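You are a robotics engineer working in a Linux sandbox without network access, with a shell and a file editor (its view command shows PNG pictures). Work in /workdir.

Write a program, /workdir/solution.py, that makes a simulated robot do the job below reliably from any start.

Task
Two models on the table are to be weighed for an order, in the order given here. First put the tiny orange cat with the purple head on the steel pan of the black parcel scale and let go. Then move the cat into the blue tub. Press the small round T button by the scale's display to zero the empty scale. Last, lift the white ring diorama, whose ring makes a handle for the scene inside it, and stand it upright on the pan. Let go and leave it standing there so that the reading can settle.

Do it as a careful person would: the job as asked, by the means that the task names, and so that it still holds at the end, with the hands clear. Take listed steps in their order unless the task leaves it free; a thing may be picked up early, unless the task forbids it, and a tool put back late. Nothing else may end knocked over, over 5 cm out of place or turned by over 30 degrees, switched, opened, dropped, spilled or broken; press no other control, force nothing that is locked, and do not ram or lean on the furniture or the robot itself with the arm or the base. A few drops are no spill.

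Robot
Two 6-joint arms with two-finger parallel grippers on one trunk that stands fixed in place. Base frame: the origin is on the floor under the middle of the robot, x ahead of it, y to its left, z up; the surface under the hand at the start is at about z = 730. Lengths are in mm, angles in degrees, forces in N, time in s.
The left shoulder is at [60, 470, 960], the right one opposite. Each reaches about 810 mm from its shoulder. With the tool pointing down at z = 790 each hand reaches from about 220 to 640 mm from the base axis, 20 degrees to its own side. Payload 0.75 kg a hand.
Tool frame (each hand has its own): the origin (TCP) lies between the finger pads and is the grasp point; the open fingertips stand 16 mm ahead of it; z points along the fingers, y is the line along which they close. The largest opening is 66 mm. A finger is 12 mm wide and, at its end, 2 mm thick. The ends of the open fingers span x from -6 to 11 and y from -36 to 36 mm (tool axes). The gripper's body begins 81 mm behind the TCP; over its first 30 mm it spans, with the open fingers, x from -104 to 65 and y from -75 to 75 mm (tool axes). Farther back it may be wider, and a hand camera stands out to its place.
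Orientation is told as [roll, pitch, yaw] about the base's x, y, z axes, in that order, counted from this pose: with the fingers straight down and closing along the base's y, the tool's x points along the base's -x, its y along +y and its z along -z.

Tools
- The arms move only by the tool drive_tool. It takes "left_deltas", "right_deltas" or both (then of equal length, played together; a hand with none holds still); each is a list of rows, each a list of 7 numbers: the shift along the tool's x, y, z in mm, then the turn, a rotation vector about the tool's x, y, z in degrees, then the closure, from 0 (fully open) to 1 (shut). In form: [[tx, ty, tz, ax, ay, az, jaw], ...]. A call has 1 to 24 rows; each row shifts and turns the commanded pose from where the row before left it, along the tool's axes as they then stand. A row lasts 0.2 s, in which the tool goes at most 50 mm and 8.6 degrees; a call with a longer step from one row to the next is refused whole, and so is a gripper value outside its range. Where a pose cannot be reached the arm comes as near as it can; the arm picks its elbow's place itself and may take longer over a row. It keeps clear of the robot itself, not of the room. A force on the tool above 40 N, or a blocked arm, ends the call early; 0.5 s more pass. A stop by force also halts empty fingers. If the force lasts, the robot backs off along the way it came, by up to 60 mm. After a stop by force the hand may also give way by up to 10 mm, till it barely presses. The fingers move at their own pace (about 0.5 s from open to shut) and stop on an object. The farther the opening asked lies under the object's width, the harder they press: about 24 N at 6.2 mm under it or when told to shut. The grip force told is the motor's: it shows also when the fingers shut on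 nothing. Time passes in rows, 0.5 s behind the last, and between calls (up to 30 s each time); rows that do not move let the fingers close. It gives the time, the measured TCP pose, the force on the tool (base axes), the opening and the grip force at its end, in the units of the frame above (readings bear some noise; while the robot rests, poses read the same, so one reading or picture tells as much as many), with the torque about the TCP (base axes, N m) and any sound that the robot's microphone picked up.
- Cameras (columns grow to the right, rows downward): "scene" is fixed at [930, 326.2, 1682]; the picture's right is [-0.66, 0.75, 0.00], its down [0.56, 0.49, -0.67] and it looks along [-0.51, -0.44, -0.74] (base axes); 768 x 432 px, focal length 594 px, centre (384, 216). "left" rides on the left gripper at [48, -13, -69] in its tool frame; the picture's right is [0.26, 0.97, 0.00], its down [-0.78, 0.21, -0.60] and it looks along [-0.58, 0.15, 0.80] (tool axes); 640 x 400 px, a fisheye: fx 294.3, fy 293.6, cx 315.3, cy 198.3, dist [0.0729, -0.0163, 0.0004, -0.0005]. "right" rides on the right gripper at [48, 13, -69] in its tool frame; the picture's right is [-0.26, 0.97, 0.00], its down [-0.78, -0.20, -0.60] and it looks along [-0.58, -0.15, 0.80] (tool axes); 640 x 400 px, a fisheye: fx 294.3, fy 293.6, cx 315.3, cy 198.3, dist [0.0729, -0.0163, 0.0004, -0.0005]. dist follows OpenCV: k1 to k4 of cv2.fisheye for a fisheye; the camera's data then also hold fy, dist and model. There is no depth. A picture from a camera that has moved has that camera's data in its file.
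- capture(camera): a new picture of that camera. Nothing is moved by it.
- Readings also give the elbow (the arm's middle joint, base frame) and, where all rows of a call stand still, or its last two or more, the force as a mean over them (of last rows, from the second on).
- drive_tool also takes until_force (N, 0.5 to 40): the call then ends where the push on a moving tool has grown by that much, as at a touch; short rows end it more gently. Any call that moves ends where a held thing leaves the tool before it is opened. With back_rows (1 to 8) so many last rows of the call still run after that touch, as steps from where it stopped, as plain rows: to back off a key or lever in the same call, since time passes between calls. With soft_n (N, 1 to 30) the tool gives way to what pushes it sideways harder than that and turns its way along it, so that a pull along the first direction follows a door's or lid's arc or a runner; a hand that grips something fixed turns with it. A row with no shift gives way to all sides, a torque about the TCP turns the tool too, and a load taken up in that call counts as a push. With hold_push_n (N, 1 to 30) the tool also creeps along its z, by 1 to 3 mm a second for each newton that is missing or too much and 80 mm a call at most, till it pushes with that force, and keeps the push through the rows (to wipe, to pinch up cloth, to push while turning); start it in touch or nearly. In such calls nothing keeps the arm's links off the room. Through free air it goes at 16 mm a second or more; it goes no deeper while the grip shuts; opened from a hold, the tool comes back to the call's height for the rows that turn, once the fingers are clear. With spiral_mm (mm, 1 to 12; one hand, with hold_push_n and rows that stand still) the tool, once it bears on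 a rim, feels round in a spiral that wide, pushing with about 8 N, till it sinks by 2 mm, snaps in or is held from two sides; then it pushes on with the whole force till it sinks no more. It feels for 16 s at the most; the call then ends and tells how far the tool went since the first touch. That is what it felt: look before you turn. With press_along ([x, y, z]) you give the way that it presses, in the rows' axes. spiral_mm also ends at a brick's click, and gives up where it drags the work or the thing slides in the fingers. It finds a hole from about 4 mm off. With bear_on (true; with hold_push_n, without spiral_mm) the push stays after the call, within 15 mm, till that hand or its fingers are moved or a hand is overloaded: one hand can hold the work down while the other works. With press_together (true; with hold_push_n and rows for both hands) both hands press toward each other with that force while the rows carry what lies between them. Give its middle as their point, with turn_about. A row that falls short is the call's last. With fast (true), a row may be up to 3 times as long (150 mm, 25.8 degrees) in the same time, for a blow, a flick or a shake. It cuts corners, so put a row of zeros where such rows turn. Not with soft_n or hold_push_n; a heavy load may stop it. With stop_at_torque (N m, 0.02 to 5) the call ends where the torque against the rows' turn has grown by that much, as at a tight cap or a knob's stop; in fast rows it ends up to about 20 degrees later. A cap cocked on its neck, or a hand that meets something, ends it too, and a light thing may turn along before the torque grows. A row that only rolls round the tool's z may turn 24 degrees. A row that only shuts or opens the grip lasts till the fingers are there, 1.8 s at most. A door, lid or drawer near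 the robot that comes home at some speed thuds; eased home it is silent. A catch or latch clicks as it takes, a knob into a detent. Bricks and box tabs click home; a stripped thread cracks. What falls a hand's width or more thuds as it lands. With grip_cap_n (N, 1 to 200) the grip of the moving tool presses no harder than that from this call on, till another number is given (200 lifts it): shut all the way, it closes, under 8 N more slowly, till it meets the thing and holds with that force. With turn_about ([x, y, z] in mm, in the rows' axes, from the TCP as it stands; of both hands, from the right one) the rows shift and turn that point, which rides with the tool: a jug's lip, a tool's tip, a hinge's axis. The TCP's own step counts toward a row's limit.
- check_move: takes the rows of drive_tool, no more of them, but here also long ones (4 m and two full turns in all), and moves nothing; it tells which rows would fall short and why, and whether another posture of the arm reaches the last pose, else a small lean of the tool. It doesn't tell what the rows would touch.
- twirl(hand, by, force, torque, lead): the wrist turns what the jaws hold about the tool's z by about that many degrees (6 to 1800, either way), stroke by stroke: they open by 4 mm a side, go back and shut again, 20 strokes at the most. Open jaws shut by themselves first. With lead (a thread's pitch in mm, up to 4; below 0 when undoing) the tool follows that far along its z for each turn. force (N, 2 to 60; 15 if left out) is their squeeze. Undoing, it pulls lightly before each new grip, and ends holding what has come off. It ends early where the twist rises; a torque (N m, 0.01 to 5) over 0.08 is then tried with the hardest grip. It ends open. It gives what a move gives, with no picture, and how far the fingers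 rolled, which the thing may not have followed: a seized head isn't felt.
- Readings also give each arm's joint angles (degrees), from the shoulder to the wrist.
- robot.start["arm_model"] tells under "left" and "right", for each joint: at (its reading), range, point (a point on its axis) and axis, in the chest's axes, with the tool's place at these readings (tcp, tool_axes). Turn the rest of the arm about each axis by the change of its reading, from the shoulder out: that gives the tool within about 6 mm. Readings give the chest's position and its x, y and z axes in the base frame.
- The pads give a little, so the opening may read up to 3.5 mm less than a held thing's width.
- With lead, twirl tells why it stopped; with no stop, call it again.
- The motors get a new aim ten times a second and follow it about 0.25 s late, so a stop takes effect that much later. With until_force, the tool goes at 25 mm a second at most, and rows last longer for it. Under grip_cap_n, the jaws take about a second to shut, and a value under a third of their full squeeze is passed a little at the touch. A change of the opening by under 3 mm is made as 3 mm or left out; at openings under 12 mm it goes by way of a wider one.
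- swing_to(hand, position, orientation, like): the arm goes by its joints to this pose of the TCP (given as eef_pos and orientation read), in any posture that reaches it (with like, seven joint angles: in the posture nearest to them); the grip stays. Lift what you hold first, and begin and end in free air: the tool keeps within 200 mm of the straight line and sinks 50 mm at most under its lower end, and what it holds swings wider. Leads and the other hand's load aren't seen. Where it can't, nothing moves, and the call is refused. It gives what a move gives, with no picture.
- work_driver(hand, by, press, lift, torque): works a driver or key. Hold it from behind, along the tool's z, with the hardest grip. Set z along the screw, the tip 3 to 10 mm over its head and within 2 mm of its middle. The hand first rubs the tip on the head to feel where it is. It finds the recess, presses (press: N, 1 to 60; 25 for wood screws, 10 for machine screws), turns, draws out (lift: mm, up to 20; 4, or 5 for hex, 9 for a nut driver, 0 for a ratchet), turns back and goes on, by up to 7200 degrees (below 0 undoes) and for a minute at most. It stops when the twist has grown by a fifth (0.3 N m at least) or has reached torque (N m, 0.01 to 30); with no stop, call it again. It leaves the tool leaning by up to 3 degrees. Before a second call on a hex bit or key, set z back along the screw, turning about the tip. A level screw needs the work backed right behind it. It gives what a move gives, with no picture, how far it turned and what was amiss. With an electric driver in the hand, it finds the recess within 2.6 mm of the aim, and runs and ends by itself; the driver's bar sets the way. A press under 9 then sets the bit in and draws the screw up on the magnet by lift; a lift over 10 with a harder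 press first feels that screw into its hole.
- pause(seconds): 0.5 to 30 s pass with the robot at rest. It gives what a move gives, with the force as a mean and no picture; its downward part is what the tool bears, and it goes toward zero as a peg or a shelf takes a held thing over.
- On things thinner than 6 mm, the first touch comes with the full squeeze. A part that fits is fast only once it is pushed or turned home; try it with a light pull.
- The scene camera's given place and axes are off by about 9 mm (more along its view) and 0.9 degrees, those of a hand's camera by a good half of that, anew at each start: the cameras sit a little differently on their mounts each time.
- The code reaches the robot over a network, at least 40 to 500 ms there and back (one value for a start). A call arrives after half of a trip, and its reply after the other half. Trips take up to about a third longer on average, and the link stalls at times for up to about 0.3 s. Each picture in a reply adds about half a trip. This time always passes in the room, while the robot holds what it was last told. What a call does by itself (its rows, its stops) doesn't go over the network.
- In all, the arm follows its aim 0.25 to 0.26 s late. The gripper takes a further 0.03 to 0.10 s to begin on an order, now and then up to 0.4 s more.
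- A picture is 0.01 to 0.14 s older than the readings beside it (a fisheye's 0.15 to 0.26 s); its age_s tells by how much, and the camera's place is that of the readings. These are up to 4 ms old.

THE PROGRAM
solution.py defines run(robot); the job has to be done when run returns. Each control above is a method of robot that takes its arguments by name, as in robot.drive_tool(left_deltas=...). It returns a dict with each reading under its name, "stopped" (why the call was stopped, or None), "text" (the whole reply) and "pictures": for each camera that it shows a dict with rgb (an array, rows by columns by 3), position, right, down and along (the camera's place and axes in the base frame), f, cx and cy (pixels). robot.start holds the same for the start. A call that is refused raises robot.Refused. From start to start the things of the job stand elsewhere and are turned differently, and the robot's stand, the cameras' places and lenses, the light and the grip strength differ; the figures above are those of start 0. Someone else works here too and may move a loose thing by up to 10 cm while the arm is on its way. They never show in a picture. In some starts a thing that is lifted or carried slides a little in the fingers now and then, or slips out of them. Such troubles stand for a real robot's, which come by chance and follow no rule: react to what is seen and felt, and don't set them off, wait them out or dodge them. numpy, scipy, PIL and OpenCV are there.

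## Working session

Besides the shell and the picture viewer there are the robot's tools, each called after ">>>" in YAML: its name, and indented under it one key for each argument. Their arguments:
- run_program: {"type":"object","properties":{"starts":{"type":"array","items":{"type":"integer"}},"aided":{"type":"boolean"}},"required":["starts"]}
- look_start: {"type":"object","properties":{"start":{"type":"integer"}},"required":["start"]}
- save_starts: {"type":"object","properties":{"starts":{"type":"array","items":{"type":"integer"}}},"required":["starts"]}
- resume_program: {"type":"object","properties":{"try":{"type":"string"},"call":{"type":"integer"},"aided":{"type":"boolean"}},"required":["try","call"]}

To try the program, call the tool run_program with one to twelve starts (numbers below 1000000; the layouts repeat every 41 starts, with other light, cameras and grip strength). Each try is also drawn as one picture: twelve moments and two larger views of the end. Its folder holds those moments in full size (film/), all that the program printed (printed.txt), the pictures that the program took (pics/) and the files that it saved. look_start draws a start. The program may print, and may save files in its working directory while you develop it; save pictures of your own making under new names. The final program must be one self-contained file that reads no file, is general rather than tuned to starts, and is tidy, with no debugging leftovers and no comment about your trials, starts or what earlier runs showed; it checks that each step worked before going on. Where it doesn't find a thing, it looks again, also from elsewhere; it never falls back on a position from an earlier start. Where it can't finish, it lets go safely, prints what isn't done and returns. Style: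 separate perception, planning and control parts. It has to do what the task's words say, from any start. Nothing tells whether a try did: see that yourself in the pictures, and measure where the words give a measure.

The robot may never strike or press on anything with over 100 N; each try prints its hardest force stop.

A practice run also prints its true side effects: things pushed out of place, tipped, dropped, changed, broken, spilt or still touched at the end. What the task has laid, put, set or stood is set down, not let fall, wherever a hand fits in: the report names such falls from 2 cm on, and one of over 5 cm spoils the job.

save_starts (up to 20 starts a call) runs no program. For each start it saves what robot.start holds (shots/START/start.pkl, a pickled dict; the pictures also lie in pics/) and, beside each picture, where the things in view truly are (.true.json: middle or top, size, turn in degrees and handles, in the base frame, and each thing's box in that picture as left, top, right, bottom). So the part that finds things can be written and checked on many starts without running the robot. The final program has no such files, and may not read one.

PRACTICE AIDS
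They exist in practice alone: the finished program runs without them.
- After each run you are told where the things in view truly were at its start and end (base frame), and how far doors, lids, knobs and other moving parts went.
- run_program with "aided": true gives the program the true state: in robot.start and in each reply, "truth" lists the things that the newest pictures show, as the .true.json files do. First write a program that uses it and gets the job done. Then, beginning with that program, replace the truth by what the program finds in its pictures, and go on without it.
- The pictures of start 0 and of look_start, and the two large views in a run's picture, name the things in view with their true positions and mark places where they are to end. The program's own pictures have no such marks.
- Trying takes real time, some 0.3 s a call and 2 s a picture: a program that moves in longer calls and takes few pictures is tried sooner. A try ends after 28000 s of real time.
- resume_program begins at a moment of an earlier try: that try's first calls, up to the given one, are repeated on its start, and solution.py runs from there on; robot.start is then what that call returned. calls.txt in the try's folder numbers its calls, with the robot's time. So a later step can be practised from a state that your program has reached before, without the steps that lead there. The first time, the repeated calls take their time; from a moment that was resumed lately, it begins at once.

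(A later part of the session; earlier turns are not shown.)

```bash
cd /workdir && cat src/c_perception.py
```

```text
# ======================================================================================
# Perception: the cat
# ======================================================================================

CAT_BELLY_HEIGHT, CAT_HEAD_HEIGHT, CAT_HEIGHT = 11.5, 31.5, 40.0
WORK_AREA = np.array([[200.0, -520.0], [900.0, 420.0]])
CatSpot = namedtuple("CatSpot", "pixels pixels_per_mm")


def in_work_area(points):
    return ((points[..., :2] > WORK_AREA[0]) & (points[..., :2] < WORK_AREA[1])).all(-1)


def on_level(picture, camera, pixels, level):
    """Where the rays through some pixels meet a level plane (far away if they don't)."""
    rays = picture.rays(pixels) @ camera.rot.T
    return camera.pos + rays * ((camera.pos[2] - level) / np.maximum(-rays[..., 2], 1e-3))[..., None]


def hull_middle(mask):
    points = np.argwhere(mask)[:, ::-1].astype(np.float32)
    moments = cv2.moments(cv2.convexHull(points))
    return np.array([moments["m10"], moments["m01"]]) / moments["m00"] if moments["m00"] else points.mean(0)


def spot_cats(picture, camera):
    """Purple blobs of a head's size that touch an orange blob of a body's size: their pixels (belly, head)."""
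    r, g, b = cv2.split(cv2.GaussianBlur(picture.rgb.astype(np.float32), (0, 0), 0.6))
    purple = (b - g > 0.24 * b + 6) & (r - g > 0.05 * b) & (b > 0.9 * r)
    orange = (r - g > 0.3 * r + 6) & (r - b > 0.5 * r + 6) & (g > 0.22 * r) & (g > 0.9 * b)
    heads, bodies = ndimage.label(purple)[0], ndimage.label(orange)[0]
    spots = []
    for label in np.flatnonzero(np.bincount(heads.ravel())[1:] >= 8) + 1:
        head = heads == label
        pixel = hull_middle(head)
        point = on_level(picture, camera, pixel, TABLE_Z + CAT_HEAD_HEIGHT + SCALE_HEIGHT / 2)
        scale = picture.focal[0] / np.linalg.norm(point - camera.pos)
        if not (in_work_area(point) and 45 < head.sum() / scale ** 2 < 330):
            continue
        distance = ndimage.distance_transform_edt(~head) / scale
        body = orange & np.isin(bodies, bodies[distance < 3 + 2 / scale]) & (distance < 32)
        whole = np.argwhere(head | body)[:, ::-1]
        if 110 < body.sum() / scale ** 2 < 750 and picture.shows(whole).mean() > 0.97:
            spots.append(CatSpot(np.array([hull_middle(body), pixel]), scale))
    return spots


# ======================================================================================
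# Perception: one estimate of the things' places and of the arms' and cameras' errors
# ======================================================================================

Offsets = namedtuple("Offsets", "joints base")

# An arm's errors: six joints, the base's shift, the hand camera's turn and shift on its mount.
ARM_SPREAD = np.array([1.5 * DEG] * 3 + [3 * DEG] * 3 + [5, 5, 4] + [0.4 * DEG] * 3 + [4, 4, 8])
ARM_DRIFT = np.array([0.06 * DEG] * 3 + [0.15 * DEG] * 3 + [0.4] * 3 + [0] * 6)
SCENE_SPREAD = np.array([1 * DEG] * 3 + [9, 9, 18])
SIGHTING_NOISE = np.array([0.12 * DEG] * 3 + [0.5] * 3)
SURPRISE = 45.0


class Belief:
    """An iterated Kalman filter. A thing is (x, y, z, yaw); the cat is its belly and its head."""

    SIZES = {"left": 15, "right": 15, "scene": 6, "scale": 4, "ring": 4, "tub": 4, "cat": 6}

    def __init__(self, chains, mounts):
        self.chains, self.mounts = chains, mounts
        ends = np.cumsum(list(self.SIZES.values()))
        self.block = {name: np.arange(end - size, end) for (name, size), end in zip(self.SIZES.items(), ends)}
        self.mean, self.cov, self.known = np.zeros(ends[-1]), np.zeros((ends[-1],) * 2), set()
        for name, spread in (("left", ARM_SPREAD), ("right", ARM_SPREAD), ("scene", SCENE_SPREAD)):
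            self.reset(name, 0, spread)

    def __getitem__(self, name):
        return self.mean[self.block[name]]

    def reset(self, name, mean, spread):
        index = self.block[name]
        self.mean[index] = mean
        self.cov[index, :] = self.cov[:, index] = 0
        self.cov[index, index] = np.square(spread)
        self.known.add(name)

    def loosen(self, name, spread):
        index = self.block[name]
        self.cov[index, index] += np.square(spread)

    def offsets(self, side):
        return Offsets(self[side][:6], self[side][6:9])

    def mount(self, side, state=None):
        """The hand camera's pose in the tool's frame."""
        return self.mounts[side] @ nudge((self.mean if state is None else state)[self.block[side][9:]])

    def camera(self, picture, state=None):
        errors = (self.mean if state is None else state)[self.block[picture.camera]]
        if picture.camera == "scene":
            return picture.read_pose @ nudge(errors)
        true, read = (self.chains[picture.camera].tool(picture.q + error) for error in (errors[:6], 0))
        return true.shifted(errors[6:9]) @ read.inverse() @ picture.read_pose @ nudge(errors[9:])

    def absorb(self, residual, names, afresh=None):
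        """Takes in a measurement, given as its residual in standard deviations, unless it is too
        surprising. With `afresh` (mean, spread) the last of the names starts over from there."""
        before = self.mean.copy(), self.cov.copy(), set(self.known)
        if afresh:
            self.reset(names[-1], *afresh)
        state, index = self.mean.copy(), np.concatenate([self.block[name] for name in names])
        for _ in range(4):
            error = residual(state)
            slopes = np.zeros((len(error), len(state)))
            slopes[:, index] = np.transpose([residual(state + step) - error
                                             for step in 1e-5 * np.eye(len(state))[index]]) / 1e-5
            error = error + slopes @ (self.mean - state)
            expected = slopes @ self.cov @ slopes.T + np.eye(len(error))
            gain = np.linalg.solve(expected, slopes @ self.cov).T
            state = self.mean - gain @ error
        if error @ np.linalg.solve(expected, error) > SURPRISE:
            self.mean, self.cov, self.known = before
            return False
        self.mean, self.cov = state, self.cov - gain @ expected @ gain.T
        return True


def fit_residual(fit, predict):
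    """An outline fit as a measurement of the pose in the camera's frame that `predict` gives."""
    weight = 1 / (0.4 * np.sqrt(max(1, len(fit.misfits) / 20)))
    factor = np.linalg.qr(np.column_stack([fit.slopes, fit.misfits]) * weight, mode="r")[:6]
    noise = np.eye(6) + (factor[:, :6] * SIGHTING_NOISE ** 2) @ factor[:, :6].T
    factor = np.linalg.solve(np.linalg.cholesky(noise), factor)
    back = fit.pose.inverse()

    def residual(state):
        change = predict(state) @ back
        return factor @ np.concatenate([vector_of_rot(change.rot), change.pos, [1]])
    return residual


# ======================================================================================
# Perception: a map of the table and of what else stands on it
# ======================================================================================

class Ground:
    """Cells that nearly all pictures show as something other than table or background are clutter."""

    CELL = 6.0
    CORNER = np.array([*WORK_AREA[0], TABLE_Z + 3])
    SHAPE = (117, 157, 34)

    def __init__(self):
        self.cells = self.CORNER + self.CELL * grid_of(*map(np.arange, self.SHAPE))
        self.empty, self.filled = np.zeros(self.SHAPE, int), np.zeros(self.SHAPE, int)
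        self.wooden = np.zeros(self.SHAPE[:2], int)
        self.clutter_gap, self.table_gap = np.full(self.SHAPE, 999.0), np.zeros(self.SHAPE[:2])

    @staticmethod
    def classify(picture):
        """Masks of the wooden top and of other things on it, or None if the picture is washed out."""
        r, g, b = cv2.split(cv2.GaussianBlur(picture.rgb.astype(np.float32), (0, 0), 0.8) + 1)
        green, blue = g / r, b / r
        likely = (r > 90) & (np.abs(green - 0.87) < 0.13) & (np.abs(blue - 0.62) < 0.24)
        if likely.mean() < 0.05 or (r[likely] > 252).mean() > 0.35:
            return None
        green, blue = green - np.median(green[likely]), blue - np.median(blue[likely])
        wood = (np.abs(green - 0.35 * blue) < 0.07) & (blue > -0.22) & (blue < 0.15) & (r > 60)
        brightest, dimmest = np.maximum(np.maximum(r, g), b), np.minimum(np.minimum(r, g), b)
        grey = (brightest - dimmest < 14 + 0.12 * brightest) & (brightest < 0.62 * np.median(r[likely]))
        other = cv2.morphologyEx((~(wood | grey | (b > r) & (g > r))).astype(np.uint8), cv2.MORPH_OPEN, np.ones((3, 3)))
        return wood, cv2.dilate(other, np.ones((5, 5))) > 0

    def add(self, picture, camera):
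        masks = self.classify(picture)
        if masks is not None:
            pixels = picture.project(camera.inverse().apply(self.cells)).reshape(self.SHAPE + (2,))
            shown, other = picture.shows(pixels), picture.nearest(masks[1], pixels)
            self.filled += shown & other
            self.empty += shown & ~other
            self.wooden += shown[..., 0] & picture.nearest(masks[0], pixels[:, :, 0])

    def update(self):
        parts = ndimage.label((self.filled >= 3) & (self.filled > 3 * self.empty))[0]
        standing_parts = np.flatnonzero(np.bincount(parts[:, :, :7].ravel())[1:] >= 12) + 1
        clutter = np.isin(parts, standing_parts)
        if clutter.any():
            self.clutter_gap = (ndimage.distance_transform_edt(~clutter) - 0.5) * self.CELL
        wood = ndimage.binary_opening(self.wooden >= 2, iterations=2)
        if wood.any():
            hull = cv2.convexHull(np.argwhere(wood)[:, ::-1].astype(np.int32))
            table = cv2.fillConvexPoly(np.zeros(wood.shape, np.uint8), hull, 1) > 0
            self.table_gap = (ndimage.distance_transform_edt(~table) - ndimage.distance_transform_edt(table)) * self.CELL

    def _look_up(self, field, points):
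        cell = ((points - self.CORNER) / self.CELL)[:, :field.ndim]
        within = np.clip(cell, 0, np.array(field.shape) - 1)
        return ndimage.map_coordinates(field, within.T, order=1), np.linalg.norm(cell - within, axis=1) * self.CELL

    def clutter_distance(self, points):
        return np.hypot(*self._look_up(self.clutter_gap, points))

    def beyond_table(self, points):
        """How far points lie outside the table's outline (below 0: inside)."""
        return sum(self._look_up(self.table_gap, points))


# ======================================================================================
# Perception: from pictures to what is known
# ======================================================================================

OUTLINES = {"ring": ring_edges(), "tub": tub_edges(), "scale": scale_edges()}
HULLS = {"ring": np.vstack([OUTLINES["ring"].point, grid_of([-1, 1], [-1, 1], [0, 2]) * RING_FOOT_HALF]),
         "tub": OUTLINES["tub"].point, "scale": OUTLINES["scale"].point}
FIT_SPREAD = np.array([0.05, 0.05, 0.05, 10, 10, 10])
FARTHEST_SHIFT = 140.0


class Sight:
    """Keeps the belief and the map up to date with the pictures that it is given."""

    def __init__(self, chains, mounts):
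        self.belief, self.ground = Belief(chains, mounts), Ground()
        self.finger_fits = dict.fromkeys(SIDES, 0)
        self.postures = {side: [] for side in SIDES}
        self.sightings = {name: [] for name in ("scale", "ring", "tub", "cat")}
        self.unmapped = []

    def knows(self, name):
        return name in self.belief.known

    def forget(self, name):
        self.belief.known.discard(name)
        self.sightings[name] = []

    def pose(self, name):
        if name != "cat":
            return standing(self.belief[name])
        belly, head = self.belief["cat"].reshape(2, 3)
        return standing([*belly[:2], self.level(belly), np.arctan2(*(head - belly)[1::-1])])

    def cat_is_upright(self):
        belly, head = self.belief["cat"].reshape(2, 3)
        return unit(head - belly)[2] > 0.6

    def lies_within(self, points, name, half, middle=(0, 0)):
        if not self.knows(name):
            return np.zeros(np.shape(points)[:-1], bool)
        inside = self.pose(name).inverse().apply(np.atleast_2d(points))[:, :2] - middle
        return (np.abs(inside) < half).all(1).reshape(np.shape(points)[:-1])

    def level(self, points):
        """The height of the surface under points."""
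        return (TABLE_Z + SCALE_HEIGHT * self.lies_within(points, "scale", SCALE_HALF)
                + TUB_FLOOR * self.lies_within(points, "tub", TUB_HALF))

    def digest(self, picture, held=None):
        """Learns from a picture and returns the names of the things seen in it."""
        if picture.camera in SIDES:
            self._allow_for_drift(picture)
            if held is None and picture.opening > 35 and self.finger_fits[picture.camera] < 3:
                self.finger_fits[picture.camera] += self._sight_fingers(picture)
            to_camera = self.belief.mount(picture.camera).inverse()
            for hull in finger_hulls(picture.opening):
                picture.hide(to_camera.apply(hull))
            if held is None:
                self.unmapped.append(picture)
            else:
                picture.hide(to_camera.apply(held.outline))
        seen = []
        for name in ("scale", "ring", "tub", "scale", "cat"):
            if name not in seen and (held is None or held.name != name):
                if self._sight_cat(picture) if name == "cat" else self._sight_outline(picture, name):
                    seen.append(name)
                    self.sightings[name].append(picture.camera)
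                if name == "ring" and self.knows("ring"):
                    self._hide(picture, "ring")
        return seen

    def mapped_ground(self):
        for picture in self.unmapped:
            for name in filter(self.knows, self.sightings):
                self._hide(picture, name)
            self.ground.add(picture, self.belief.camera(picture))
        if self.unmapped:
            self.ground.update()
        self.unmapped = []
        return self.ground

    def _hide(self, picture, name):
        to_camera = self.belief.camera(picture).inverse()
        if name == "cat":
            around = unit(grid_of(*[[-1, 0, 1]] * 3))
            points = to_camera.apply(np.vstack([point + size * around for point, size
                                                in zip(self.belief["cat"].reshape(2, 3), (16, 11))]))
        else:
            points = (to_camera @ self.pose(name)).apply(HULLS[name])
        if (points[:, 2] > 0).any():
            picture.hide(points)

    def _allow_for_drift(self, picture):
        """An arm's errors change a little with its posture."""
        earlier = self.postures[picture.camera]
        if earlier:
            self.belief.loosen(picture.camera, ARM_DRIFT * np.sqrt(np.linalg.norm(picture.q - earlier[-1]) / (30 * DEG)))
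        earlier.append(picture.q)

    def _sight_fingers(self, picture):
        side, edges = picture.camera, finger_edges(picture.opening)
        guess = self.belief.mounts[side].inverse()
        shifts = grid_of(np.arange(-10, 11, 2), np.arange(-10, 11, 2), np.arange(-24, 25, 3))
        poses = Pose(np.broadcast_to(guess.rot, (len(shifts), 3, 3)), guess.pos + shifts)
        for best in search_outline(picture, edges, poses, 1.5, 1):
            fit = fit_outline(picture, edges, best, np.array([0.007] * 3 + [4] * 3), (8, 5, 3))
            if fit.support > 0.78:
                return self.belief.absorb(fit_residual(fit, lambda x: self.belief.mount(side, x).inverse()), [side])
        return False

    def _placed(self, name, places):
        """Poses for rows of (x, y, yaw), on whatever surface is there."""
        places = np.insert(places, 2, TABLE_Z, axis=1)
        if name == "ring":
            places[:, 2] = self.level(places[:, :3])
        return standing(places)

    def _search(self, picture, name, low, high):
        """The best fit of a thing that stands anywhere between two corners."""
        camera, edges = self.belief.camera(picture), OUTLINES[name]
        places = grid_of(np.arange(low[0], high[0], 15), np.arange(low[1], high[1], 15), np.arange(0, 180, 12) * DEG)
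        poses = camera.inverse() @ self._placed(name, places)
        poses = poses.pick(picture.inside(picture.project(poses.pos + 40 * poses.rot[..., 2])))
        nearby = grid_of(*[np.arange(-15, 16, 5)] * 2, np.add.outer([0, 180 * (name == "scale")], [-8, -4, 0, 4, 8]).ravel() * DEG)
        fits = []
        for rough in search_outline(picture, edges.pick(slice(None, None, 3)), poses, 10, 4):
            rough = camera @ rough
            poses = camera.inverse() @ self._placed(name, np.unique(nearby, axis=0) + [*rough.pos[:2], rough.yaw])
            fits += [fit_outline(picture, edges, guess, FIT_SPREAD, (12, 7, 4, 2.5))
                     for guess in search_outline(picture, edges, poses, 4, 1)]
        return max(fits, key=lambda fit: (fit.support - 0.5) * fit.seen, default=None)

    def _sight_outline(self, picture, name):
        belief, edges = self.belief, OUTLINES[name]

        def absorb(fit, afresh=None):
            def predict(state):
                return belief.camera(picture, state).inverse() @ standing(state[belief.block[name]])
            return belief.absorb(fit_residual(fit, predict), [picture.camera, name], afresh)

        corners = WORK_AREA
        if self.knows(name):
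            guess = belief.camera(picture).inverse() @ self.pose(name)
            fit = fit_outline(picture, edges, guess, FIT_SPREAD, (12, 7, 4, 2.5))
            if fit.support > 0.8 and fit.seen > 0.25 and len(fit.misfits) > 15 and absorb(fit):
                return True
            corners = belief[name][:2] + [[-FARTHEST_SHIFT], [FARTHEST_SHIFT]]
        fit = self._search(picture, name, *corners)
        if fit is None or fit.support < 0.8 or fit.seen < 0.6:
            return False
        found = belief.camera(picture) @ fit.pose
        if self.knows(name):
            if name != "scale" and np.cos(found.yaw - belief[name][3]) < 0:
                fit = fit._replace(pose=fit.pose @ standing([0, 0, 0, np.pi]))
                found = belief.camera(picture) @ fit.pose
            if absorb(fit):
                return True
            if fit.support < 0.9 and np.linalg.norm(found.pos - belief[name][:3]) < 20:
                return False
        place = self._placed(name, np.array([[*found.pos[:2], found.yaw]])).pos[0]
        return self._found_afresh(name, absorb(fit, ([*place, found.yaw], [60, 60, 0.4, 1])))

    def _sight_cat(self, picture):
        belief, camera = self.belief, self.belief.camera(picture)
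        spots = spot_cats(picture, camera)
        if len(spots) != 1:
            return False
        spot, = spots

        def residual(state):
            points = belief.camera(picture, state).inverse().apply(state[belief.block["cat"]].reshape(2, 3))
            return (picture.project(points) - spot.pixels).ravel() / (0.6 + 1.2 * spot.pixels_per_mm)

        if self.knows("cat") and belief.absorb(residual, [picture.camera, "cat"]):
            return True
        level = self.level(on_level(picture, camera, spot.pixels[0], TABLE_Z + SCALE_HEIGHT))
        heights = level + np.array([CAT_BELLY_HEIGHT, CAT_HEAD_HEIGHT - 6])
        points = on_level(picture, camera, spot.pixels, heights)
        afresh = (points.ravel(), [40, 40, 1.5, 40, 40, 12])
        return self._found_afresh("cat", belief.absorb(residual, [picture.camera, "cat"], afresh))

    def _found_afresh(self, name, found):
        if found:
            self.sightings[name] = []
        return found
```

```bash
cd /workdir && cat src/d_planning.py
```

```text
# ======================================================================================
# Planning: bodies and clearance
# ======================================================================================

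STAND_FRONT, STAND_ABOVE_SHOULDER = 185.0, -125.0
TOUCH_ALLOWANCE = 14.0


class Spheres(namedtuple("Spheres", "centre radius touching")):
    """A body as spheres. The touching ones are meant to come close to the surface under them."""

    @staticmethod
    def of(centres, radius, touching=False):
        centres = np.reshape(centres, (-1, 3)).astype(float)
        return Spheres(centres, np.full(len(centres), float(radius)), np.full(len(centres), touching))

    @staticmethod
    def join(parts):
        return Spheres(*(np.concatenate(column) for column in zip(*parts)))

    def placed(self, pose):
        return self._replace(centre=pose.apply(self.centre))


def hand_spheres(side, opening):
    parts, camera_y = [], 13 if side == "right" else -13
    for depth in (1.3, 6, 13, 22, 33, 46, 62):
        radius = (FINGER_TIP_THICKNESS + (FINGER_FLARE_Y[1] - FINGER_FLARE_Y[0]) * depth) / 2
        back, front = (FINGER_TIP_X[i] + FINGER_FLARE_X[i] * depth for i in (0, 1))
        across = opening / 2 + FINGER_FLARE_Y[0] * depth + radius
        centres = grid_of([back + radius, front - radius], [-across, across], [FINGER_TIP_Z - depth])
        parts.append(Spheres.of(centres, radius, touching=depth < 30))
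    knuckle = opening / 2 + 20
    return Spheres.join(parts + [
        Spheres.of(grid_of([-14, 14], [-knuckle, knuckle], [-55]), 16),
        Spheres.of(grid_of([-13, 13], [-60, -30, 0, 30, 60], [-80]), 17),
        Spheres.of([[52, camera_y, -76], [36, camera_y, -82]], 15),
        Spheres.of([[-84, -8, -96], [-84, 8, -96], [-50, 0, -104]], 27),
        Spheres.of(grid_of([0], [0], [-110, -135, -160, -185, -210]), 35)])


def ring_spheres():
    band = RING_MIDDLE + (RING_RADIUS - 8) * rot_y(np.arange(-135, 136, 15) * DEG)[..., 2]
    foot = grid_of([-51, -17, 17, 51], [-28, 0, 28], [4])
    return Spheres.join([Spheres.of(band + [0, side * (RING_HALF_WIDTH - 8), 0], 9) for side in (-1, 1)]
                        + [Spheres.of(foot, 4, touching=True)])


def box_distance(points, half):
    beyond = np.abs(points) - half
    return np.linalg.norm(np.maximum(beyond, 0), axis=-1) + np.minimum(beyond.max(-1), 0)


def ring_distance(points):
    radial = np.hypot(points[..., 0], points[..., 2] - RING_MIDDLE[2])
    disc = box_distance(np.stack([radial, points[..., 1]], -1), [RING_RADIUS, RING_HALF_WIDTH])
    return np.minimum(disc, box_distance(points - RING_FOOT_HALF[2] * UP, RING_FOOT_HALF))


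def tub_wall_distance(points):
    height = np.clip(points[..., 2:], 0, TUB_HEIGHT)
    half = TUB_HALF - TUB_CORNER - TUB_TAPER * (1 - height / TUB_HEIGHT)
    wall = np.abs(box_distance(points[..., :2], half) - TUB_CORNER + 1.5) - 1.5
    return np.hypot(np.maximum(wall, 0), points[..., 2] - height[..., 0])


def scale_distance(points):
    return box_distance(points - SCALE_HEIGHT / 2 * UP, np.append(SCALE_HALF, SCALE_HEIGHT / 2))


class Room:
    """Everything that a hand has to keep clear of."""

    def __init__(self, things, ground, stand_top, spheres):
        self.frames = {name: pose.inverse() for name, pose in things.items()}
        self.ground, self.stand_top, self.spheres = ground, stand_top, spheres

    def above_surfaces(self, points):
        height = points[:, 2] - TABLE_Z
        if "scale" in self.frames:
            height = np.minimum(height, scale_distance(self.frames["scale"].apply(points)))
        return height

    def from_obstacles(self, points):
        stand = np.hypot(np.maximum(points[:, 0] - STAND_FRONT, 0), np.maximum(points[:, 2] - self.stand_top, 0))
        gaps = [stand, self.ground.clutter_distance(points)]
        gaps += [distance(self.frames[name].apply(points))
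                 for name, distance in (("ring", ring_distance), ("tub", tub_wall_distance)) if name in self.frames]
        gaps += [np.linalg.norm(points - centre, axis=1) - radius for centre, radius, _ in zip(*self.spheres)]
        return np.min(gaps, axis=0)

    def clearance(self, centres, body, allowance):
        """The least gap of a body, for each set of places of its spheres."""
        points, shape = centres.reshape(-1, 3), centres.shape[:-1]
        gaps = np.minimum(self.above_surfaces(points).reshape(shape) + allowance * body.touching,
                          self.from_obstacles(points).reshape(shape))
        return (gaps - body.radius).min(-1)


class Mover:
    """One arm with its true joint offsets, its fingers and its load, in a room."""

    FOREARM = Spheres.of(grid_of([0], [0], np.arange(0, 290, 36)), 36)

    def __init__(self, side, chain, offsets, room, opening, load=None):
        self.side, self.chain, self.offsets, self.room = side, chain, offsets, room
        self.hand = Spheres.join([hand_spheres(side, opening)] + ([load] if load else []))
        self.body = Spheres.join([self.hand, self.FOREARM])

    def solve(self, tool, bend):
        """Joint readings that bring the tool to these true poses, and their slack."""
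        true = self.chain.solve(tool.shifted(-self.offsets.base), bend)
        q = true - self.offsets.joints
        return q, np.minimum(self.chain.slack(q), self.chain.slack(true))

    def tool(self, q):
        return self.chain.tool(q + self.offsets.joints).shifted(self.offsets.base)

    def clearance(self, q, allowance=0.0):
        gaps = [np.zeros(0)]
        for start in range(0, len(q), 1000):
            fore, _, tool = self.chain.links(q[start:start + 1000] + self.offsets.joints)
            centres = np.concatenate([tool.apply(self.hand.centre), fore.apply(self.FOREARM.centre)], 1)
            gaps.append(self.room.clearance(centres + self.offsets.base, self.body, allowance))
        return np.concatenate(gaps)


# ======================================================================================
# Planning: paths
# ======================================================================================

TRAVEL_MARGINS = (24.0, 15.0, 8.0)
JOINT_REACHES = np.array([550.0, 550.0, 400.0, 150.0, 200.0, 100.0])


def tool_turn(azimuth, tilt):
    """A tool whose fingers close level and lean from straight down towards the azimuth."""
    return rot_z(azimuth) @ rot_y(-np.asarray(tilt)) @ TOOL_DOWN


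def azimuth_and_tilt(rot):
    azimuth = np.arctan2(-rot[..., 0, 1], rot[..., 1, 1])
    ahead = rot[..., 0, 2] * np.cos(azimuth) + rot[..., 1, 2] * np.sin(azimuth)
    return azimuth, np.arctan2(ahead, -rot[..., 2, 2])


def sweep(change):
    """About how far the arm's parts travel for a change of the joints."""
    return np.linalg.norm(change * JOINT_REACHES, axis=-1)


def way_points(mover, start, goal, count, steady, rng):
    """Random postures around the way from start to goal. Steady ones keep the tool's tilt."""
    share = rng.uniform(-0.25, 1.25, (count, 1)).clip(0, 1)
    between = mover.tool(start + share * (goal - start))
    ends = mover.tool(np.array([start, goal]))
    azimuth, tilt = azimuth_and_tilt(between.rot)[0], azimuth_and_tilt(ends.rot)[1]
    tilt = tilt[0] + share[:, 0] * (tilt[1] - tilt[0])
    wander = rng.uniform(0, 1, count)
    azimuth = azimuth + wander * rng.normal(0, 35 * DEG, count)
    if not steady:
        tilt = tilt + wander * rng.normal(0, 20 * DEG, count)
    pos = ends.pos[0] + share * (ends.pos[1] - ends.pos[0])
    pos[:, :2] += wander[:, None] * rng.normal(0, 90, (count, 2))
    pos[:, 2] += rng.uniform(0, 1, count) * np.maximum(TABLE_Z + 330 - pos[:, 2], 60)
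    q, slack = mover.solve(Pose(tool_turn(azimuth, tilt), pos), rng.choice(np.sign([start[4], goal[4]]), count))
    return q[slack > 0]


def find_path(mover, start, goal, rng, upright=None, over_table=False):
    """Postures from start to goal whose straight joint moves stay clear, or None.
    `upright` is a direction in the tool's frame that has to stay vertical."""
    ends = np.array([start, goal])
    end_gaps = mover.clearance(ends)

    def free(q, margin):
        near_ends = np.maximum(end_gaps, 0)[:, None] - 1.5 + 0.12 * sweep(q - ends[:, None])
        good = mover.clearance(q) >= np.minimum(margin, near_ends.min(0))
        if upright is not None:
            good &= mover.tool(q).rot[:, 2] @ upright > np.cos(9 * DEG)
        return good

    for margin in TRAVEL_MARGINS:
        nodes = way_points(mover, start, goal, 900, upright is not None, rng)
        nodes = np.vstack([ends, nodes[free(nodes, margin)][:160]])
        length = sweep(nodes[:, None] - nodes) + 40
        if over_table:
            outside = mover.room.ground.beyond_table(mover.tool(nodes).pos).clip(0, 40)
            length *= 1 + (outside[:, None] + outside) / 20
        checked = set()
        while len(checked) < 350:
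            cost, before = dijkstra(length, indices=1, return_predecessors=True)
            if not np.isfinite(cost[0]):
                break
            route = [0]
            while route[-1] != 1:
                route.append(before[route[-1]])
            for a, b in zip(route, route[1:]):
                if (a, b) not in checked:
                    checked.add((a, b))
                    steps = int(sweep(nodes[b] - nodes[a]) / 12) + 3
                    if not free(np.linspace(nodes[a], nodes[b], steps), margin).all():
                        length[a, b] = length[b, a] = 0
                        break
            else:
                return nodes[route]
    return None


# ======================================================================================
# Planning: where and how to take a thing and to set it down
# ======================================================================================

HOVER = 50.0
LEAST_CLEARANCE = 5.0
FINGER_MIDDLE_X = 3.8
AZIMUTHS = np.arange(-180, 180, 10) * DEG

# hold(tilts) gives the tool's poses in the frame of the thing, which stands at its origin.
Handling = namedtuple("Handling", "hold tilts body opening widths lift keep_upright")
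Spots = namedtuple("Spots", "place cost")
Transfer = namedtuple("Transfer", "side source goal cost")


class Stops(namedtuple("Stops", "spot place tilt q cost")):
    """Ways to hold a thing at a place (x, y, z, azimuth of the tool), with the arm's posture."""

    def pick(self, index):
        return Stops(*(column[index] for column in self))


def cat_hold(tilt):
    """The belly between the pads, as low as the finger tips may go."""
    turn, in_tool = tool_turn(0.0, tilt), np.array([FINGER_MIDDLE_X, 0, FINGER_TIP_Z - 7])
    corners = grid_of(FINGER_TIP_X, [0], [FINGER_TIP_Z]) - in_tool
    lowest = (turn[..., 2, :] @ corners.T).min(-1)
    return Pose(turn, (5.0 - lowest)[..., None] * UP - turn @ in_tool)


def ring_hold(tilt):
    """The top of the band between the pads, across its width."""
    turn, in_tool = tool_turn(0.0, tilt), np.array([FINGER_MIDDLE_X - 1, 0, 0])
    return Pose(turn, RING_MIDDLE + (RING_RADIUS - RING_WALL / 2) * UP - turn @ in_tool)


HANDLING = {
    "cat": Handling(cat_hold, np.arange(-30, 51, 5) * DEG, Spheres.of([0, 0, 12], 12, touching=True),
                    opening=48.0, widths=(13.0, 30.0), lift=50.0, keep_upright=False),
    "ring": Handling(ring_hold, np.arange(-55, 66, 5) * DEG, ring_spheres(),
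                     opening=FULL_OPENING, widths=(36.0, 52.0), lift=32.0, keep_upright=True)}


def spots_around(frame, offsets, azimuths, cost):
    """Places (x, y, z, azimuth): each offset in a thing's frame with each azimuth."""
    points = np.repeat(frame.apply(offsets), len(azimuths), 0)
    return Spots(np.column_stack([points, np.tile(azimuths, len(offsets))]), np.repeat(cost, len(azimuths)))


def pan_spots(name, scale):
    if name == "cat":
        offsets = grid_of(np.arange(-40, 41, 20), np.arange(-42, 43, 14), [0])
        return spots_around(scale, PAN_MIDDLE + offsets, AZIMUTHS, (offsets ** 2).sum(1) / 28 ** 2)
    offsets = grid_of([-8, 0, 8], [-14, -7, 0, 7, 14], [0])
    spots = spots_around(scale, PAN_MIDDLE + offsets, AZIMUTHS, (offsets ** 2).sum(1) / 8 ** 2)
    foot = (scale.inverse() @ standing(spots.place)).apply(grid_of([-1, 1], [-1, 1], [0]) * RING_FOOT_HALF)
    inside = (np.abs(foot - PAN_MIDDLE)[..., :2] < PAN_HALF - 3).all((1, 2))
    return Spots(spots.place[inside], spots.cost[inside])


def tub_spots(tub):
    """On the tub's floor or, where the hand doesn't fit that deep, as little above it as can be."""
    offsets = grid_of(np.arange(-54, 55, 18), np.arange(-88, 89, 22), [0, 7, 14, 26, 38])
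    cost = offsets[:, 2] + np.maximum(offsets[:, 2] - 14, 0) * 3 + (offsets[:, :2] ** 2).sum(1) / 60 ** 2
    return spots_around(tub, offsets + TUB_FLOOR * UP, AZIMUTHS, cost)


def table_spots(ground):
    """Places on the table where a thing may be put down in between."""
    points = grid_of(np.arange(250, 661, 30), np.arange(-250, 251, 30), [TABLE_Z])
    points = points[ground.beyond_table(points) < -15]
    return spots_around(standing([0, 0, 0, 0]), points, AZIMUTHS, np.zeros(len(points)))


def posture_cost(q, slack):
    twist = (q[:, 3] / (70 * DEG)) ** 2 + (q[:, 5] / (130 * DEG)) ** 2
    return twist + np.maximum(3 - slack / (2 * DEG), 0) ** 2 + np.maximum(2 - np.abs(q[:, 4]) / (12 * DEG), 0) ** 2


def rate_stops(mover, handling, spots, tilts, along_fingers):
    """The ways in which a hand can hold a thing at the spots and rise from there, best first.
    With `along_fingers` it also has room to come in that way."""
    fits = mover.room.clearance(standing(spots.place).apply(handling.body.centre), handling.body, 2 * TOUCH_ALLOWANCE)
    index, tilt, bend = grid_of(np.flatnonzero(fits > LEAST_CLEARANCE), tilts, [-1, 1]).T
    index = index.astype(int)
    tool = standing(spots.place[index]) @ handling.hold(tilt)
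    q, slack = mover.solve(tool, bend)
    cost = spots.cost[index] + (tilt / (22 * DEG)) ** 2 + posture_cost(q, slack)
    alive = np.argsort(np.where(slack > 0, cost, np.inf))[:min((slack > 0).sum(), 30000)]
    legs = [tool.shifted(share * handling.lift * UP) for share in (0, 0.5, 1)]
    legs += [tool.backed(share * HOVER) for share in (0.5, 1) if along_fingers]
    gap = fits[index]
    for leg in legs:
        there, slack = mover.solve(leg.pick(alive), bend[alive])
        gap[alive] = np.minimum(gap[alive], mover.clearance(there, TOUCH_ALLOWANCE))
        alive = alive[(gap[alive] > LEAST_CLEARANCE) & (slack > 0) & (np.abs(there - q[alive]).max(1) < 30 * DEG)]
    cost += 0.12 * np.maximum(20 - gap, 0) ** 2
    alive = alive[np.argsort(cost[alive])]
    return Stops(index[alive], spots.place[index[alive]], tilt[alive], q[alive], cost[alive])


def plan_transfers(mover, handling, sources, goals):
    """For each tilt the best way for one arm to take a thing from its source to a goal."""
    taken = rate_stops(mover, handling, sources, handling.tilts, along_fingers=True)
    set_down = rate_stops(mover, handling, goals, np.unique(taken.tilt), along_fingers=False)
    plans = []
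    for tilt in np.unique(set_down.tilt):
        a, b = (np.flatnonzero(stops.tilt == tilt)[:200] for stops in (taken, set_down))
        total = taken.cost[a, None] + set_down.cost[b] + sweep(taken.q[a, None] - set_down.q[b]) / 150
        i, j = np.unravel_index(total.argmin(), total.shape)
        plans.append(Transfer(mover.side, taken.pick(a[i]), set_down.pick(b[j]), total.min()))
    return plans


def relay_spots(movers, handling, spots, goals):
    """The spots from which some arm can bring the thing on to a goal, with the cost of that."""
    onward = np.full(len(spots.cost), np.inf)
    for mover in movers:
        set_down = rate_stops(mover, handling, goals, handling.tilts, along_fingers=False)
        tilts, first = np.unique(set_down.tilt, return_index=True)
        taken = rate_stops(mover, handling, spots, tilts, along_fingers=True)
        np.minimum.at(onward, taken.spot, taken.cost + set_down.cost[first][np.searchsorted(tilts, taken.tilt)])
    alike = onward.reshape(-1, 2, len(AZIMUTHS) // 2)
    onward = np.broadcast_to(alike.min(1 if handling.keep_upright else (1, 2), keepdims=True), alike.shape).ravel()
    return Spots(spots.place[np.isfinite(onward)], onward[np.isfinite(onward)])
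```

```bash
cd /workdir && cat dev/exp2.py && cat dev/exp1.py && cat dev/p1.py && cat dev/p2.py && cat dev/t3.py && ls runs runs/005* | head -60
```

```text
np.set_printoptions(precision=1,suppress=True,linewidth=200)
def run(robot):
    h='left';st=robot.start;ch=Chain(st['arm_model'][h],np.array(st['chest position']))
    robot.swing_to(hand=h,position=[380,420,1000],orientation=[0,0,0])
    S=dict(cmd=Pose(TOOL_DOWN,np.array([380,420,1000.])));S['q']=ch._solve(S['cmd'])
    def rows_to(q,step=25,deg=3.5):
        q0=S['q'];n=int(max(1,np.ceil(np.linalg.norm(ch.tool(q).pos-S['cmd'].pos)/step),np.ceil(abs(q-q0).max()/(deg*DEG))));rows=[];c=S['cmd']
        for u in np.linspace(0,1,n+1)[1:]:
            p=ch.tool(q0+u*(q-q0));r=c.inverse()@p;rows.append([*map(float,r.pos),*map(float,vector_of_rot(r.rot)/DEG),0]);c=p
        return rows,c
    def go(q,**kw):
        q=np.array(q)*DEG;rows,S['cmd']=rows_to(q,**kw);S['q']=q;rows+=[[0]*7]*2
        for i in range(0,len(rows),24): r=robot.drive_tool(left_deltas=rows[i:i+24])
        print(r['time_s'],q/DEG,(ch.angles(r[h+'_joint angles'])-q)/DEG,r['stopped'] or '')
    go([0,20,80,0,30,0]);go([0,20,80,0,-30,0]);go([0,20,80,0,30,0])
    go([-15,15,85,25,-35,20]);go([5,25,70,-30,25,-40]);go([-20,10,90,40,-20,40]);go([0,20,80,-60,15,30]);go([0,20,80,30,-15,30],deg=2.8);go([0,20,80,0,2,0]);go([10,20,80,20,-2,30]);go([0,20,80,0,-25,0]);go([0,20,80,0,40,0])
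    go([0,50,30,0,70,0])
    for e in(24,20,16,12,8,4):
        rows,_=rows_to(np.array([0,65-e/2,e,0,85-e/2,0])*DEG,step=10,deg=2);print(e,robot.check_move(left_deltas=rows)['text'][:110])
    for e in(22,18,14,10,6,14,25): go([0,65-e/2,e,0,85-e/2,0],deg=3)
import pickle
np.set_printoptions(precision=2,suppress=True,linewidth=200)
def tp(p,az,tilt,roll=0): return Pose(rot_z(az*DEG)@rot_y(-tilt*DEG)@TOOL_DOWN@rot_z(roll*DEG),np.array(p,float))
def run(robot):
    h='left';st=robot.start;ch=Chain(st['arm_model'][h],np.array(st['chest position']))
    S=dict(cmd=tool_reading(st,h));S['q']=ch._solve(S['cmd']);LOG=[]
    def show(tag,r):
        qm=ch.angles(r[h+'_joint angles']);t=tool_reading(r,h);LOG.append((tag,S['q'],qm,{k:v for k,v in r.items() if k not in('pictures','truth')}))
        print(tag,'t',r['time_s'],'e',(qm-S['q'])/DEG,'d',t.pos-S['cmd'].pos,'z',t.pos[2],'F',r.get(h+'_mean force',r[h+'_wrist_force']),r['stopped'] or '')
        return r
    def go(tag,pose,jaw=1,step=25,still=0,**kw):
        q=ch._solve(pose);q0=S['q'];n=int(max(1,np.ceil(np.linalg.norm(pose.pos-S['cmd'].pos)/step),np.ceil(abs(q-q0).max()/(5*DEG))));rows=[]
        for u in np.linspace(0,1,n+1)[1:]:
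            p=ch.tool(q0+u*(q-q0));r=S['cmd'].inverse()@p;rows.append([*map(float,r.pos),*map(float,vector_of_rot(r.rot)/DEG),jaw]);S['cmd']=p
        rows+=[[0]*6+[jaw]]*still;S['q']=q
        for i in range(0,len(rows),24): r=robot.drive_tool(left_deltas=rows[i:i+24],**kw)
        return show(tag,r)
    def wait(ts):
        for t in ts: show('  wait',robot.pause(seconds=t))
    P=lambda z,x=480:tp([x,420,z],0,0)
    go('go',P(950));go('down',P(850));wait([.5,1,3]);go('up',P(900));wait([.5,1,3])
    for z in(897,894,891,888,885,880,875,870): go('small',P(z))
    go('slow down',P(800),step=8);wait([.5,1])
    for z in(780,760,750,740,730,720,710,700,690): go('press%d'%z,P(z),step=5,still=3)
    wait([2]);go('back',P(800),still=2)
    r=go('until',P(700),step=10,until_force=12);print(r['text']);wait([1])
    r=robot.drive_tool(left_deltas=[[0,0,-25,0,0,0,1]]*2+[[0]*6+[1]]*2);show('up50',r)
    r=robot.swing_to(hand=h,position=[480,420,800],orientation=[0,0,0]);S['cmd']=P(800);S['q']=ch._solve(S['cmd']);show('swing',r);print(r['text']);wait([1])
    go('up',P(850),still=2);go('near',P(745),step=10,still=2)
    r=robot.drive_tool(left_deltas=[[0]*6+[1]]*10,hold_push_n=20);show('hold',r);print(r['text']);wait([1])
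    r=robot.drive_tool(left_deltas=[[0,0,-25,0,0,0,1]]*3+[[0]*6+[1]]*2);show('up75',r)
    pickle.dump((st['arm_model'],LOG),open('log.pkl','wb'))
import sys,pickle,time;sys.path[:0]=['dev','.']
from lib import *
np.set_printoptions(precision=0,suppress=True,linewidth=200)
L=pickle.load(open('dev/L.pkl','rb'));st=pickle.load(open('shots/0/start.pkl','rb'))
CH={h:Chain(st['arm_model'][h],np.array(st['chest position'])) for h in SIDES}
Off=namedtuple('Off','joints base')(np.zeros(6),np.zeros(3))
class G:
    def __init__(s,T):
        sc=np.array(T['parcel scale']['centre'][:2]);s.sc=sc
        s.c=[(sc+p,r,h) for p,r,h in(((-34,362),24,25),((45,343),28,66),((-35,420),17,40),((30,410),24,36),((75,449),20,48))]
        s.tan=standing([*(sc+[350,190]),730,-145*DEG]).inverse()
    def clutter_distance(s,p):
        return np.min([np.hypot(np.maximum(np.linalg.norm(p[:,:2]-c,axis=1)-r,0),np.maximum(p[:,2]-730-h,0)) for c,r,h in s.c]+[ring_distance(s.tan.apply(p))],0)
    def beyond_table(s,p): return s.sc[0]-120+20-p[:,0]
def setup(s):
    T=L[s];P={k:np.r_[T[n]['centre'][:2],730,(T[n]['yaw']+(90 if k=='scale' else 0))*DEG] for k,n in dict(scale='parcel scale',ring='ring diorama',tub='sorting tub',cat='model cat').items()}
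    return P,G(T)
if __name__=='__main__':
  rng=np.random.default_rng(0)
  for s in range(41):
    P,g=setup(s);th={k:standing(P[k]) for k in('scale','ring','tub')};none=Spheres.of(np.zeros((0,3)),1);out='%2d'%s;t0=time.time()
    pan=th['scale'].apply(PAN_MIDDLE[None])[0]
    for name,src,goals,az in(('cat',P['cat'][:3],pan_spots('cat',th['scale']),AZIMUTHS),('cat',pan,tub_spots(th['tub']),AZIMUTHS),('ring',P['ring'][:3],pan_spots('ring',th['scale']),P['ring'][3]+np.array([0,np.pi]))):
        H=HANDLING[name];room=Room({k:v for k,v in th.items() if k!=name},g,835,none)
        sources=spots_around(standing([*src,0]),np.zeros((1,3)),az,[0])
        plans=sum([plan_transfers(Mover(h,CH[h],Off,room,H.opening),H,sources,goals) for h in SIDES],[])
        if not plans: out+=' | %-38s'%'NONE';continue
        p=min(plans,key=lambda p:p.cost);hold=H.hold(np.array(p.source.tilt))
        m=Mover(p.side,CH[p.side],Off,room,24 if name=='cat' else 44,H.body.placed(hold.inverse()))
        q=[m.solve((standing(x.place)@hold).shifted(H.lift*UP),np.sign(x.q[4]))[0] for x in(p.source,p.goal)]
        path=find_path(m,*q,rng,hold.rot[2] if H.keep_upright else None,True)
        out+=' | %s t%3.0f az%4.0f>%4.0f h%2.0f c%3.0f '%(p.side[0],p.source.tilt/DEG,wrap(p.source.place[3])/DEG,p.goal.place[3]/DEG,p.goal.place[2]-733 if src is pan else 0,p.cost)+('NOPATH' if path is None else 'n%d z%4.0f'%(len(path),m.tool(path).pos[:,2].max()))
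    print(out,'%.1fs'%(time.time()-t0),flush=True)
import sys,pickle,time;sys.path[:0]=['dev','.']
from p1 import *
rng=np.random.default_rng(0)
for s,name in [(13,'ring'),(22,'ring'),(28,'ring'),(14,'cat'),(17,'cat'),(18,'cat'),(40,'cat'),(33,'cat'),(35,'cat'),(24,'cat'),(0,'cat')]:
    P,g=setup(s);th={k:standing(P[k]) for k in('scale','ring','tub')};none=Spheres.of(np.zeros((0,3)),1);t0=time.time()
    src,goals,az=(P['cat'][:3],pan_spots('cat',th['scale']),AZIMUTHS) if name=='cat' else (P['ring'][:3],pan_spots('ring',th['scale']),P['ring'][3]+np.array([0,np.pi]))
    H=HANDLING[name];room=Room({k:v for k,v in th.items() if k!=name},g,835,none)
    sources=spots_around(standing([*src,0]),np.zeros((1,3)),az,[0]);M=[Mover(h,CH[h],Off,room,H.opening) for h in SIDES]
    for kind in('direct','relay'):
        if kind=='relay': goals=relay_spots(M,H,table_spots(g),goals)
        plans=sorted(sum([plan_transfers(m,H,sources,goals) for m in M],[]),key=lambda p:p.cost);out='%d %s %s'%(s,name,kind)
        for p in plans[:2]:
            hold=H.hold(np.array(p.source.tilt))
            m=Mover(p.side,CH[p.side],Off,room,24 if name=='cat' else 44,H.body.placed(hold.inverse()))
            q=[m.solve((standing(x.place)@hold).shifted(H.lift*UP),np.sign(x.q[4]))[0] for x in(p.source,p.goal)]
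            path=find_path(m,*q,rng,hold.rot[2] if H.keep_upright else None,True)
            out+=' | %s t%3.0f az%4.0f>%4.0f at %s c%3.0f '%(p.side[0],p.source.tilt/DEG,wrap(p.source.place[3])/DEG,p.goal.place[3]/DEG,p.goal.place[:2],p.cost)+('NOPATH %s %s'%(q[0]/DEG,q[1]/DEG) if path is None else 'n%d z%4.0f'%(len(path),m.tool(path).pos[:,2].max()))
        print(out,'%.1fs'%(time.time()-t0),flush=True)
import sys,pickle,glob,time;sys.path[:0]=['dev','.']
from t1 import *
src=open('lib.py').read().replace("        if error @ np.linalg.solve(expected, error) > SURPRISE:","        CHI.append((names[-1],bool(afresh),error @ np.linalg.solve(expected, error)))\n        if error @ np.linalg.solve(expected, error) > SURPRISE:")
ns={'CHI':[]};exec(src,ns)
for d in sorted(glob.glob('runs/005_*')):
    st,pics,_=pickle.load(open(d+'/log.pkl','rb'));ch={h:ns['Chain'](st['arm_model'][h],np.array(st['chest position'])) for h in SIDES}
    S=ns['Sight'](ch,mounts(st));Pic=ns['Picture'];out=''
    P=[Pic('scene',st['pictures']['scene'])]+[Pic(h,st['pictures'][h],ch[h].angles(st[h+'_joint angles']),66) for h in SIDES]
    P+=[Pic(c,p,ch[c].angles(r[c+'_joint angles']),r[c+'_grip_width']) for c,tag,r,p,_ in pics if c!='scene']
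    for p in P:
        seen=S.digest(p);out+=' '+p.camera[0]+':'+''.join(n[0].upper() if len(S.sightings[n])==1 else n[0] for n in seen)
    print(d[-7:],out)
for k in('scale','ring','tub','cat','left','right'):
    v=np.array([c for n,a,c in ns['CHI'] if n==k and not a]);print(k,len(v),np.percentile(v,[25,50,75,90,95,100]))
runs:
004_start0
005_start0
005_start17
005_start23
005_start25
005_start4
005_start9
006_start0
007_start0
008_start0

runs/005_start0:
calls.txt
film
film.png
log.pkl
pics
printed.txt
solution.py

runs/005_start17:
calls.txt
film
film.png
log.pkl
pics
printed.txt
solution.py

runs/005_start23:
calls.txt
film
film.png
log.pkl
pics
printed.txt
solution.py

runs/005_start25:
calls.txt
film
film.png
log.pkl
pics
printed.txt
solution.py

runs/005_start4:
calls.txt
film
film.png
log.pkl
pics
printed.txt
solution.py

runs/005_start9:
calls.txt
film
```

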